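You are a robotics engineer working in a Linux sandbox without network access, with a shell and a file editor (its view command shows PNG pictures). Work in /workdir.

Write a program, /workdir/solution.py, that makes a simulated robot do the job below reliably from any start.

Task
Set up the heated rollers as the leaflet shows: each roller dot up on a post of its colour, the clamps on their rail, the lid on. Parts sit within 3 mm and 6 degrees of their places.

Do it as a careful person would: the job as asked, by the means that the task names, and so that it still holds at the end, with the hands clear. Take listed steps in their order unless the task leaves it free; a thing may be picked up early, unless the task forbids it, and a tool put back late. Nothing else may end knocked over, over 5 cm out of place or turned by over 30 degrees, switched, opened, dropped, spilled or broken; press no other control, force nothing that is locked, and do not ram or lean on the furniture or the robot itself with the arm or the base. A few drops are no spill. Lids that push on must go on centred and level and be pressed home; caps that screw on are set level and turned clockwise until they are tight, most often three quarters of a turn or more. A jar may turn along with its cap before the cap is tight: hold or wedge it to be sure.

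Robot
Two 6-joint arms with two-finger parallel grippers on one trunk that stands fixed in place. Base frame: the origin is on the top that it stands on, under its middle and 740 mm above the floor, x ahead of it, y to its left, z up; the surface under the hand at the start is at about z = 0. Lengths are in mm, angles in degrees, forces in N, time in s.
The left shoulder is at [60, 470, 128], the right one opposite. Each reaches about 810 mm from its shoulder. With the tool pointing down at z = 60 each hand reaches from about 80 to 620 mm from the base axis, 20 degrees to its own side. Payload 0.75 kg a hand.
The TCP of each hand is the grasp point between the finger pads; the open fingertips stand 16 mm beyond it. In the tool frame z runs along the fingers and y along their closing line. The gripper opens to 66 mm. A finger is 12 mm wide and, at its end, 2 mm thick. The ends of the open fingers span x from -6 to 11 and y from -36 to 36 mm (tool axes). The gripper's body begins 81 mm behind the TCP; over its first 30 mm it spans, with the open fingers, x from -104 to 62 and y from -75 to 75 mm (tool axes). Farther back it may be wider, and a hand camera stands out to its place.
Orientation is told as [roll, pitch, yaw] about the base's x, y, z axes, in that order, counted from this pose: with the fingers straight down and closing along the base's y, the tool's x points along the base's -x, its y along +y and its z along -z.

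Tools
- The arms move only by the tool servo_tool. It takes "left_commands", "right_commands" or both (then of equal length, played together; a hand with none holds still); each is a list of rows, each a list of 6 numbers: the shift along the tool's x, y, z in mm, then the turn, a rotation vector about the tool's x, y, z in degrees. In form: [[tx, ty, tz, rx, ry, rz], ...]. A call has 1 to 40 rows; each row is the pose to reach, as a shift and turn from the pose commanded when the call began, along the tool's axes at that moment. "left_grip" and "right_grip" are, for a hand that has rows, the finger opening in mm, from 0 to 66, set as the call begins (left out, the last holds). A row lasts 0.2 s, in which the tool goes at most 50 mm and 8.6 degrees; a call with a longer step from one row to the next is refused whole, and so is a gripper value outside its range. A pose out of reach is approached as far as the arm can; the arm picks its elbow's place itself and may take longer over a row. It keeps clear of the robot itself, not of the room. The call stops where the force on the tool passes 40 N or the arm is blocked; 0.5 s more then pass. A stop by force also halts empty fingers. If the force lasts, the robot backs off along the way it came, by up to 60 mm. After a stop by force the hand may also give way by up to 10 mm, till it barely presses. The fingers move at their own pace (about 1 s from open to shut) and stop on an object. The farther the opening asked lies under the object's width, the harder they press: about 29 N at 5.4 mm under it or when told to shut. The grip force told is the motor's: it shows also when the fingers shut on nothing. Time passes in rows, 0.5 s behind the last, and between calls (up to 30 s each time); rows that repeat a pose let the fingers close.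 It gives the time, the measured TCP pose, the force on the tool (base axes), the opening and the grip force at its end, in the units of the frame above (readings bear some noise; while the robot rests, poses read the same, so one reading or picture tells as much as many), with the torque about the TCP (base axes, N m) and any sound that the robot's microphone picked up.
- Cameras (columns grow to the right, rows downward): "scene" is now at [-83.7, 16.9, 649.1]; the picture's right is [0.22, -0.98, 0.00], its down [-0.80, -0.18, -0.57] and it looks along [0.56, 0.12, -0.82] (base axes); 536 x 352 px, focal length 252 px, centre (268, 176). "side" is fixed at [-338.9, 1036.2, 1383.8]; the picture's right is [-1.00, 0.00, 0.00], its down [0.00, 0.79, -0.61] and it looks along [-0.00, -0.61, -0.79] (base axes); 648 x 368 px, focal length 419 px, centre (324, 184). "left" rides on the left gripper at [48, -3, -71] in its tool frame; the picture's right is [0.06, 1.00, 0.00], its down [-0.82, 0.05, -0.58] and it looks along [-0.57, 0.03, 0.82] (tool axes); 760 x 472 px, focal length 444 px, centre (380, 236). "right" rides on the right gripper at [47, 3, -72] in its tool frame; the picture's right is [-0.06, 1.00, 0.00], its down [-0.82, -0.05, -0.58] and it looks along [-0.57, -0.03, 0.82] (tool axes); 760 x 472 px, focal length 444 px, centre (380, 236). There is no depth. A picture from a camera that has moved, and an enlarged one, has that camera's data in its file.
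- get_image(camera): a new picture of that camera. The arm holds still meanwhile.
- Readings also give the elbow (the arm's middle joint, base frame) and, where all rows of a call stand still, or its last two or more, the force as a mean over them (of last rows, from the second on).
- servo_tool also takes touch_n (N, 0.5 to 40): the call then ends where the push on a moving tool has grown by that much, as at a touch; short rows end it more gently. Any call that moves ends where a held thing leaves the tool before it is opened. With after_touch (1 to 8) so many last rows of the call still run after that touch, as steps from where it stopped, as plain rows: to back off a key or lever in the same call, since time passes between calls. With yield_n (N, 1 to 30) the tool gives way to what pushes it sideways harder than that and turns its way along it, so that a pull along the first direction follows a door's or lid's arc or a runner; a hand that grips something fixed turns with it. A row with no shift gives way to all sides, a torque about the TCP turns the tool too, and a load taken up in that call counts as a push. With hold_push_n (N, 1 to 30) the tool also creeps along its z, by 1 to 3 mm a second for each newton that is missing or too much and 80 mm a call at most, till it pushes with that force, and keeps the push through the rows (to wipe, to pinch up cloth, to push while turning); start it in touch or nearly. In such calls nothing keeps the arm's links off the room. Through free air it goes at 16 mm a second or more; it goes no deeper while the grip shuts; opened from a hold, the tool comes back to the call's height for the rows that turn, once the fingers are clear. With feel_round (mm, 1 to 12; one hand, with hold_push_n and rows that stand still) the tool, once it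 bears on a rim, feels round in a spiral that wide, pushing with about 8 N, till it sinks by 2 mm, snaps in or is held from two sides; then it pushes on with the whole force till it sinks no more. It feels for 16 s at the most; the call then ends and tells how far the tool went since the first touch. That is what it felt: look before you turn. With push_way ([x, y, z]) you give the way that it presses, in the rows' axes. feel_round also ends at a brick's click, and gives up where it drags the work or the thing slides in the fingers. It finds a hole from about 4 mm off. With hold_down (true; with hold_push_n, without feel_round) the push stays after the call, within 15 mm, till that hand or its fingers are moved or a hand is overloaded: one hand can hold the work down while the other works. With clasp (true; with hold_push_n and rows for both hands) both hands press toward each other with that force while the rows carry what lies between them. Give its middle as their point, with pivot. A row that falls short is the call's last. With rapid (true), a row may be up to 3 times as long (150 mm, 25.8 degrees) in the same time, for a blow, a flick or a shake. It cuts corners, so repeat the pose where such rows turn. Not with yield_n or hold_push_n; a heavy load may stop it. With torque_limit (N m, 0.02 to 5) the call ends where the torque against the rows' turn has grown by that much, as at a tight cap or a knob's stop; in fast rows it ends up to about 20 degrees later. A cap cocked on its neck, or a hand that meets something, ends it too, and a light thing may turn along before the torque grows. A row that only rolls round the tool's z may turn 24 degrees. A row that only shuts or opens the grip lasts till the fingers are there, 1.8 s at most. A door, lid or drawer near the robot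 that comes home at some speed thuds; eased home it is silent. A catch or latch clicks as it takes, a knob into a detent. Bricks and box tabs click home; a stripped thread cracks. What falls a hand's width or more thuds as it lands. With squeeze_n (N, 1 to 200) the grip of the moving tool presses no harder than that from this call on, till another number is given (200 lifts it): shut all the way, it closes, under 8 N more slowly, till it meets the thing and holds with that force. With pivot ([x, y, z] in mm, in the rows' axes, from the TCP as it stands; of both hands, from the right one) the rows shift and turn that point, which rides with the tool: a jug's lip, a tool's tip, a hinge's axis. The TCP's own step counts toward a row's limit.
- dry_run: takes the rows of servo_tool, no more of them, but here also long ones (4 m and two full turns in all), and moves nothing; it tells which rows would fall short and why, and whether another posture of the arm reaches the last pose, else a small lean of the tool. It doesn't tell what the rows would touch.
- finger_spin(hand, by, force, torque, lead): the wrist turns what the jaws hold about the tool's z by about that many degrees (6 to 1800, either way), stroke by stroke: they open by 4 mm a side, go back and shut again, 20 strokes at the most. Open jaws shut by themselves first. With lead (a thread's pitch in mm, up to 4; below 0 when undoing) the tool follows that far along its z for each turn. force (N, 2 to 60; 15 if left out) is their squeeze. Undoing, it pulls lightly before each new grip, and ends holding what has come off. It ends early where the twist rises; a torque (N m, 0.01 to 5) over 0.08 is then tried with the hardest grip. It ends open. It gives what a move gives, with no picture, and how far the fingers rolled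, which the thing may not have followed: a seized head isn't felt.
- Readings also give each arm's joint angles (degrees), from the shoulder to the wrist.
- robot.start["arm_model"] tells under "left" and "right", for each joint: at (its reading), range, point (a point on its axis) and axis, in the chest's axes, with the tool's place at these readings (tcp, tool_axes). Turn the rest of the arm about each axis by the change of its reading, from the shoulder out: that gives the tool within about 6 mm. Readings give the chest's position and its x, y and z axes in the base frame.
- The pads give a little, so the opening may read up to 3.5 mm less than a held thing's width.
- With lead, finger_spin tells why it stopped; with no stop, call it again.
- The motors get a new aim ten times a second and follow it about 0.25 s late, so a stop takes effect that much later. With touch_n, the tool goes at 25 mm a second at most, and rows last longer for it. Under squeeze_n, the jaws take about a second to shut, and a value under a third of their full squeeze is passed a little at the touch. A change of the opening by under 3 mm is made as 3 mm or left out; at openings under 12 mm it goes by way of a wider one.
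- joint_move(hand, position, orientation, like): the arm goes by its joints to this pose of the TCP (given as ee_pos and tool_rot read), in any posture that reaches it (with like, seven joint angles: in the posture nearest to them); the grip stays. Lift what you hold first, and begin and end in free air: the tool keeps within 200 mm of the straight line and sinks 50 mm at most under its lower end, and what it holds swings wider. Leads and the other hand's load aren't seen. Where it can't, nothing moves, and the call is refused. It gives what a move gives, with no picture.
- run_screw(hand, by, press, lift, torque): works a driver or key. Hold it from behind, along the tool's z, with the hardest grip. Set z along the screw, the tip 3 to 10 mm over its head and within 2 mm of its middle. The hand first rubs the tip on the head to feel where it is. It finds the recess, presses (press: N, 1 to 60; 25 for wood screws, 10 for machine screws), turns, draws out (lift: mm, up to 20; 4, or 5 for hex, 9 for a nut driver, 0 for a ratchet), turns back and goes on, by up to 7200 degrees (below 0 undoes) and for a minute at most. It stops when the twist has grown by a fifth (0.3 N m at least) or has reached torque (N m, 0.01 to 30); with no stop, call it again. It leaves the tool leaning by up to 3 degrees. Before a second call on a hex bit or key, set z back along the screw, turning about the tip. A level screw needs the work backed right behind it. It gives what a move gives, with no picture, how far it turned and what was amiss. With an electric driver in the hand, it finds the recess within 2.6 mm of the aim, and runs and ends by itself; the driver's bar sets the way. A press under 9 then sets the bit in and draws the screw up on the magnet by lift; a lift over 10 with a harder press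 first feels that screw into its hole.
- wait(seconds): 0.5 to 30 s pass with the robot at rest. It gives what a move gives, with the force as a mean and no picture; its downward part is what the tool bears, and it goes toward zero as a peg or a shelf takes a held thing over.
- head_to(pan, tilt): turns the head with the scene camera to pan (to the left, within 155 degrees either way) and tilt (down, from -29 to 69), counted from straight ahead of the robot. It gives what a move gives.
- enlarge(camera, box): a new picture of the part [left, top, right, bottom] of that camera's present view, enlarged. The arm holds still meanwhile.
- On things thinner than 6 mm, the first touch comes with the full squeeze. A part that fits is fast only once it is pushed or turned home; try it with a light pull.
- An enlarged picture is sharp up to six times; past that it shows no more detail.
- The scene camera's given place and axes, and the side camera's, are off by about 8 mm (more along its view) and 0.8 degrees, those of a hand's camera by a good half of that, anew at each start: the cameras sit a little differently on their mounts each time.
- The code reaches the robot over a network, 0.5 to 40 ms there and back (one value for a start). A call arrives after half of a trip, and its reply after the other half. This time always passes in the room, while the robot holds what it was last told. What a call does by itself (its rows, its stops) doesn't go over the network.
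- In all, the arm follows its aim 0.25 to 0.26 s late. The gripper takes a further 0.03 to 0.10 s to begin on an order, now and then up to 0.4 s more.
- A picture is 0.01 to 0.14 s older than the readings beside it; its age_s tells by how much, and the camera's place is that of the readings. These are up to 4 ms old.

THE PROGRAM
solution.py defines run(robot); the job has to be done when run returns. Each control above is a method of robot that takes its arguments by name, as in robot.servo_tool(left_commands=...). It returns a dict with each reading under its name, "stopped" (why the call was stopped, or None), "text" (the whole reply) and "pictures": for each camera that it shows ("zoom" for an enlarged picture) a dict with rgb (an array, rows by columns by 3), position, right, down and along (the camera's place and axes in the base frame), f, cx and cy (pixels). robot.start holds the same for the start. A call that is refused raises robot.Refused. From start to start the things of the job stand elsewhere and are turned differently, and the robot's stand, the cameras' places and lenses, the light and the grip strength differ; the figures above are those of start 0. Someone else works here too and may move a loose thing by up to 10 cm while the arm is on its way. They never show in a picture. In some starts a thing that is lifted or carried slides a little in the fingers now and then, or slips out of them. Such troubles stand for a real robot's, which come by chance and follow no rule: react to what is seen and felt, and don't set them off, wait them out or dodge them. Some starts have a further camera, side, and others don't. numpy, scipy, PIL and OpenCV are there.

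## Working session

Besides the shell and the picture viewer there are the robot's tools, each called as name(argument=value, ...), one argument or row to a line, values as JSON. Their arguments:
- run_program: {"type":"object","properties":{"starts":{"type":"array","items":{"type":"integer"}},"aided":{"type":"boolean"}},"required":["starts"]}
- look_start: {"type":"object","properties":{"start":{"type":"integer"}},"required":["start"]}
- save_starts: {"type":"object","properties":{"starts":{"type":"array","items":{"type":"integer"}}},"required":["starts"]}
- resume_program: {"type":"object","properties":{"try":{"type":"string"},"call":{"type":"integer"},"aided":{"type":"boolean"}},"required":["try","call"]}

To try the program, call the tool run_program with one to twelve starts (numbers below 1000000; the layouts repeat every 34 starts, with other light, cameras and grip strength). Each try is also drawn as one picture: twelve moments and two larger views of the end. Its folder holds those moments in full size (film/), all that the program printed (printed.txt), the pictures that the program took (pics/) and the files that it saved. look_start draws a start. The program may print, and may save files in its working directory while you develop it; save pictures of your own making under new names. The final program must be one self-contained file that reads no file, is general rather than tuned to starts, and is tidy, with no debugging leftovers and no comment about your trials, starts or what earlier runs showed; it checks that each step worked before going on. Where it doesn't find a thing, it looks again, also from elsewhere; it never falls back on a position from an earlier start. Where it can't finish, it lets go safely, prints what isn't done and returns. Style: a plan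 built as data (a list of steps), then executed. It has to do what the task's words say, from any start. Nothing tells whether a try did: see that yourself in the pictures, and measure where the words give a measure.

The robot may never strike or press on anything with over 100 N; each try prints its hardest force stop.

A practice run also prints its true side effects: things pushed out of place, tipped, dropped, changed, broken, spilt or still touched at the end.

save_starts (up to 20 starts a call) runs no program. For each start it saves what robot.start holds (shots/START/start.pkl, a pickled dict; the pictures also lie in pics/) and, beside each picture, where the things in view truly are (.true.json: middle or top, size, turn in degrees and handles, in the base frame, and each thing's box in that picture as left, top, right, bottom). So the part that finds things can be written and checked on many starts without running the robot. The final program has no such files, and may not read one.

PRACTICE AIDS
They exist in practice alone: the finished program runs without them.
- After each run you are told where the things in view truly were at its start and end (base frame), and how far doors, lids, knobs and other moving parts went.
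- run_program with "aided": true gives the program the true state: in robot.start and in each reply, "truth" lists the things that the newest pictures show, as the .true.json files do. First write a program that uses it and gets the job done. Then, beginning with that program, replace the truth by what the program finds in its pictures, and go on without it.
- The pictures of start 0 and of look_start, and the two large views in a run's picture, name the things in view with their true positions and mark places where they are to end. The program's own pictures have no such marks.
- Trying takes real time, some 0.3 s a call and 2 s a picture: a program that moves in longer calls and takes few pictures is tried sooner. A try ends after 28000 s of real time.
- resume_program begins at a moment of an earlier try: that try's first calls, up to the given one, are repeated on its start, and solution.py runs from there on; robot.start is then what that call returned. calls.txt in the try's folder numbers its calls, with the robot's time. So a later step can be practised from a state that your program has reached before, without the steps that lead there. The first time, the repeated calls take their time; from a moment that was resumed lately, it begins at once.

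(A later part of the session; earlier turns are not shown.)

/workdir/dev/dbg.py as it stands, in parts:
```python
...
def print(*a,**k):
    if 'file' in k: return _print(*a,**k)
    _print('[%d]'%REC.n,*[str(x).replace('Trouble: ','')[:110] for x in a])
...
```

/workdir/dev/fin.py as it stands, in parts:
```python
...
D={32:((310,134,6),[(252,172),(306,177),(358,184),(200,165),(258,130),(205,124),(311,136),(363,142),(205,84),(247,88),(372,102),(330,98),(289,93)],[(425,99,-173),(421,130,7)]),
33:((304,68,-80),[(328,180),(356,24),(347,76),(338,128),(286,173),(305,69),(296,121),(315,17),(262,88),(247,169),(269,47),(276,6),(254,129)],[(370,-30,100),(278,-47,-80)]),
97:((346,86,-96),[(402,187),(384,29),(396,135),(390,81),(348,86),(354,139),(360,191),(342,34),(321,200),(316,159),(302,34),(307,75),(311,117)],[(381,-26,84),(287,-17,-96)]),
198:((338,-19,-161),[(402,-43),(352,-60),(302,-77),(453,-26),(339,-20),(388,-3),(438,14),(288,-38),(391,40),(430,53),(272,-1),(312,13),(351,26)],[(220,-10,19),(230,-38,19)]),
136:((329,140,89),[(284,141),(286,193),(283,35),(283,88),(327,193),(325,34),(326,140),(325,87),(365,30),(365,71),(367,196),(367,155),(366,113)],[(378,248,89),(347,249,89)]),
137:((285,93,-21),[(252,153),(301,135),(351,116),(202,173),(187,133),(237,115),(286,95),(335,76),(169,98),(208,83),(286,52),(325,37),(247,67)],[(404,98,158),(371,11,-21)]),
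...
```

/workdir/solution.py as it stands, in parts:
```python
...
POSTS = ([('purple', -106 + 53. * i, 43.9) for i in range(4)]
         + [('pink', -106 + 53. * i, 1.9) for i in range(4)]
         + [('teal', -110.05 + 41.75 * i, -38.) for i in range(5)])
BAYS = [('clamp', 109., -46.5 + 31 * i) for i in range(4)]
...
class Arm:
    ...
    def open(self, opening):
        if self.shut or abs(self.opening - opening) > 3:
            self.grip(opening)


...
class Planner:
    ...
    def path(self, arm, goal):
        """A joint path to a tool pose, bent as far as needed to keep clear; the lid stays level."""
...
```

View /workdir/dev/dots041.png

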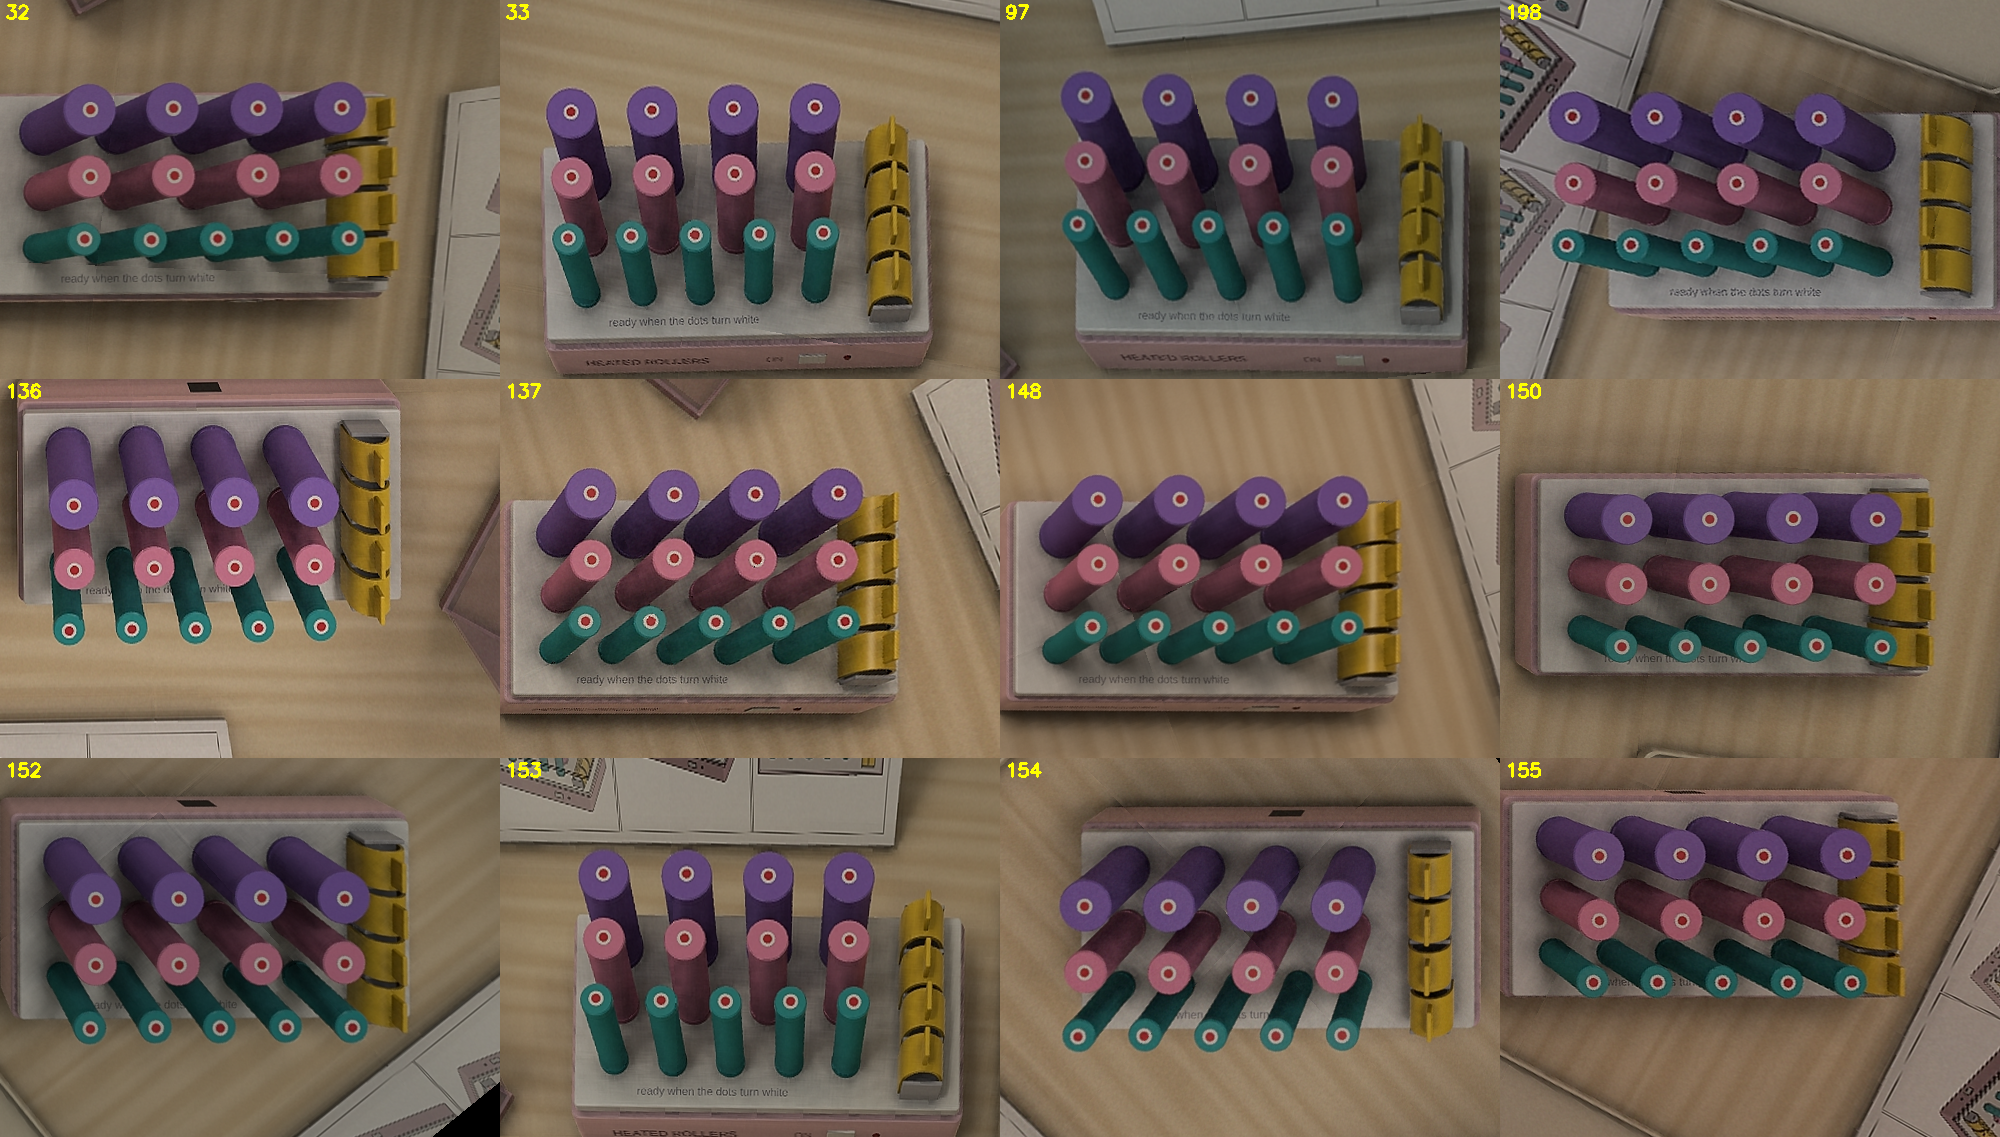

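View /workdir/runs/041_start154/film.png

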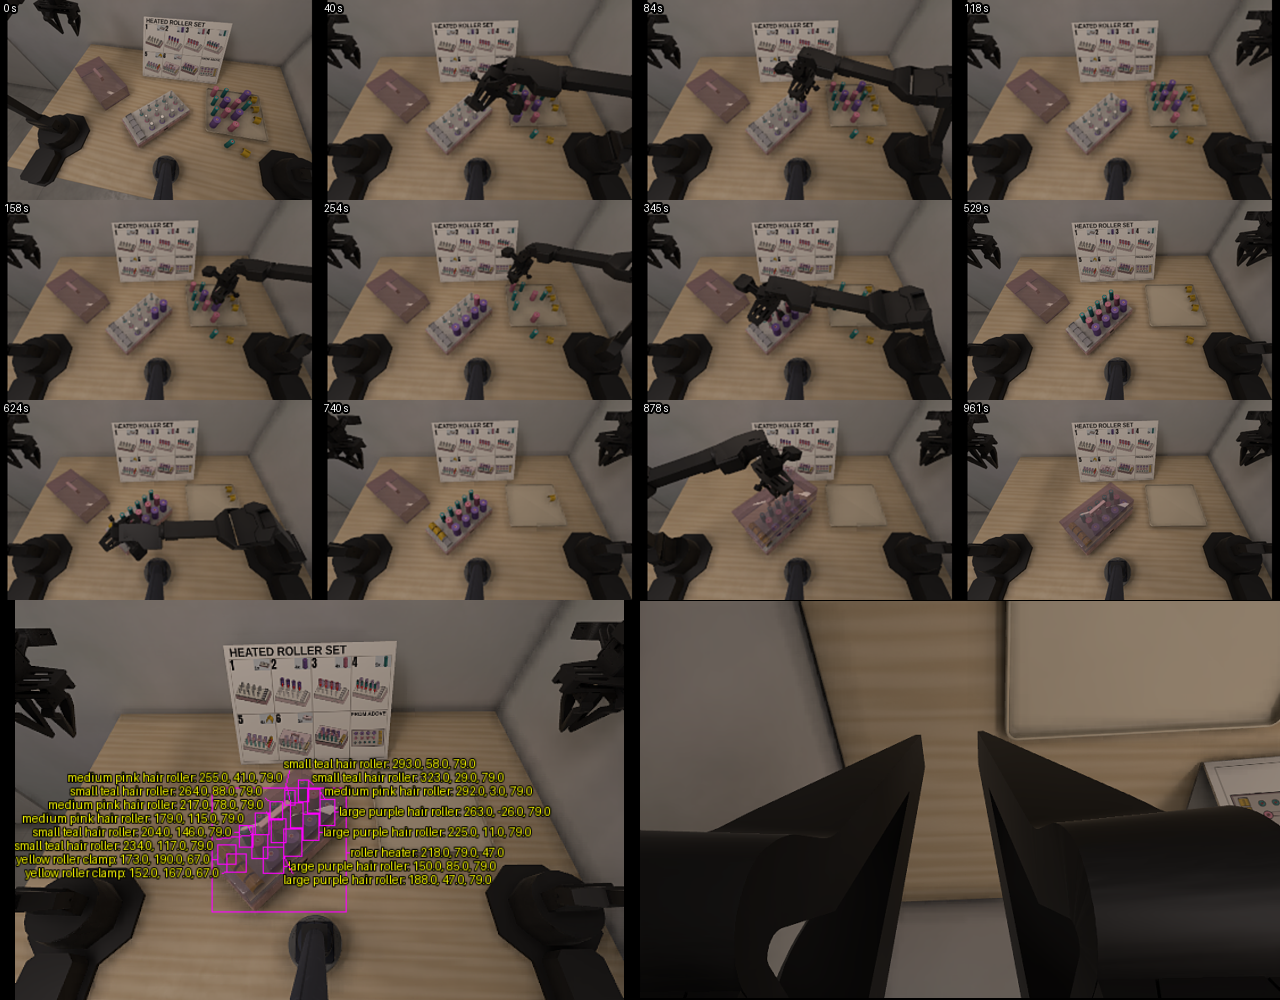

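```bash
cd /workdir/dev; cat > fin2.py <<'E'
src=open('fin.py').read().split('K=[p[0]')[0]; exec(src)
K=[p[0] for p in POSTS]
for s,(H,R,C) in D.items():
    f=lambda x,y:(complex(x,y)-complex(*H[:2]))*np.exp(-1j*np.radians(H[2]))
    a=np.array([f(*r) for r in R]); b=np.array([complex(*min((abs(z-complex(*p[1:])),p) for p in POSTS if p[0]==k)[1][1:]) for z,k in zip(a,K)])
    w=np.vdot(a-a.mean(),b-b.mean()); w/=abs(w); g=lambda z:(z-a.mean())*w+b.mean()
    print(s,'roller %.1f'%np.abs(g(a)-b).max(),'clamps',[np.round(min((g(f(*r[:2]))-complex(*p[1:]) for p in BAYS),key=abs),1) for r in C])
num=lambda f:int(os.path.basename(f).split('_')[0])
rows=[]
fs=sorted(glob.glob('/workdir/runs/041_start154/pics/*_left.png'),key=num)[-10:]
ims=[cv2.putText(cv2.resize(cv2.imread(f),(400,248)),'154 '+os.path.basename(f),(5,18),0,.55,(0,255,255),2) for f in fs]
rows+=[np.hstack(ims[:5]),np.hstack(ims[5:])]
for s in (97,198,153,154):
    fs=sorted(glob.glob(f'/workdir/runs/041_start{s}/pics/*_scene.png'),key=num)[:5]
    ims=[cv2.putText(cv2.resize(cv2.imread(f)[110:290,170:460],(400,248)),f'{s} '+os.path.basename(f),(5,18),0,.55,(0,255,255),2) for f in fs]
    rows.append(np.hstack(ims+[ims[0]*0]*(5-len(ims))))
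cv2.imwrite('retry041.png',np.clip(np.vstack(rows)*1.3,0,255).astype(np.uint8))
E
python fin2.py; cmp ../solution.py ../runs/041_start32/solution.py && echo same; grep -il "thud" ../runs/041_*/calls.txt; head -3 ../runs/041_start154/calls.txt | cut -c1-200
```

```text
32 roller 1.1 clamps [np.complex128(0.7-1.2j), np.complex128(0.2-1j)]
33 roller 1.0 clamps [np.complex128(-0.4+1.5j), np.complex128(0.9j)]
97 roller 0.8 clamps [np.complex128(-1.2+0.6j), np.complex128(0.4-0.8j)]
198 roller 0.9 clamps [np.complex128(-0+0.5j), np.complex128(-0.5-0.8j)]
136 roller 1.1 clamps [np.complex128(-0.3-1.6j), np.complex128(0.2-1.6j)]
137 roller 0.8 clamps [np.complex128(0.5j), np.complex128(0.6+0.4j)]
148 roller 1.0 clamps [np.complex128(-0.7-0.7j), np.complex128(-0.5+1.5j)]
150 roller 0.7 clamps [np.complex128(-0.3+0.4j), np.complex128(-0.8+0.5j)]
152 roller 1.0 clamps [np.complex128(-0.6-1.2j), np.complex128(-0.3-0.9j)]
153 roller 0.9 clamps [np.complex128(-0.5+0.6j), np.complex128(-0.4+0.5j)]
154 roller 1.0 clamps [np.complex128(1-0.8j), np.complex128(-0.2-0.7j)]
155 roller 1.1 clamps [np.complex128(0.1-1j), np.complex128(0.7-0.2j)]
same
1 1.7 s servo_tool
2 2.8 s head_to
3 2.9 s get_image
```

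View /workdir/dev/retry041.png

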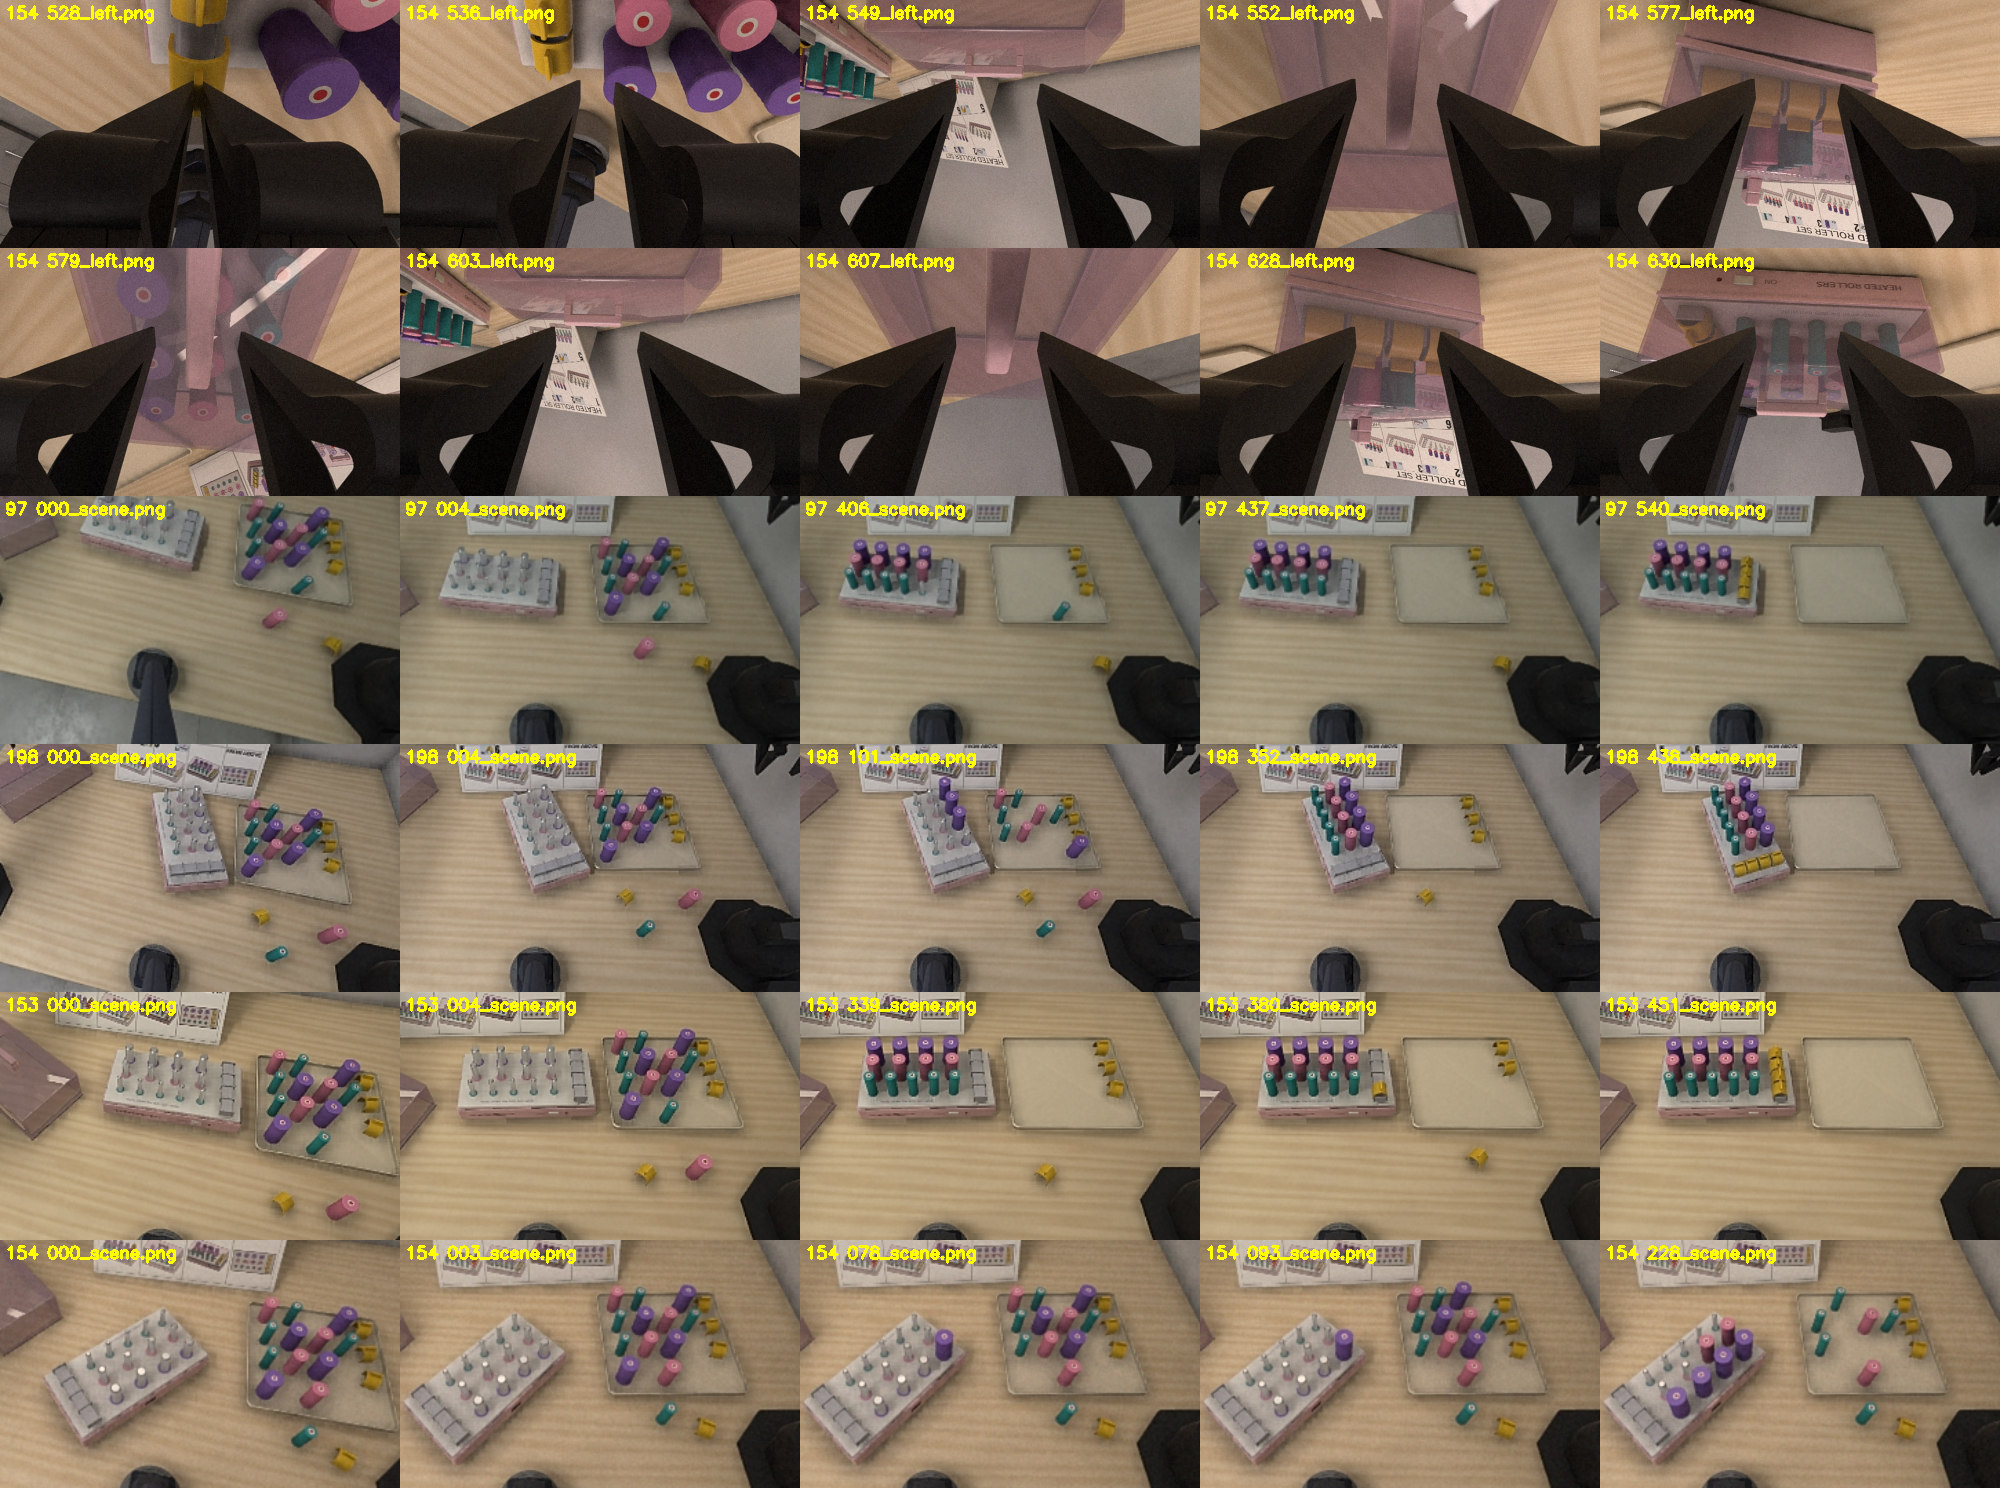

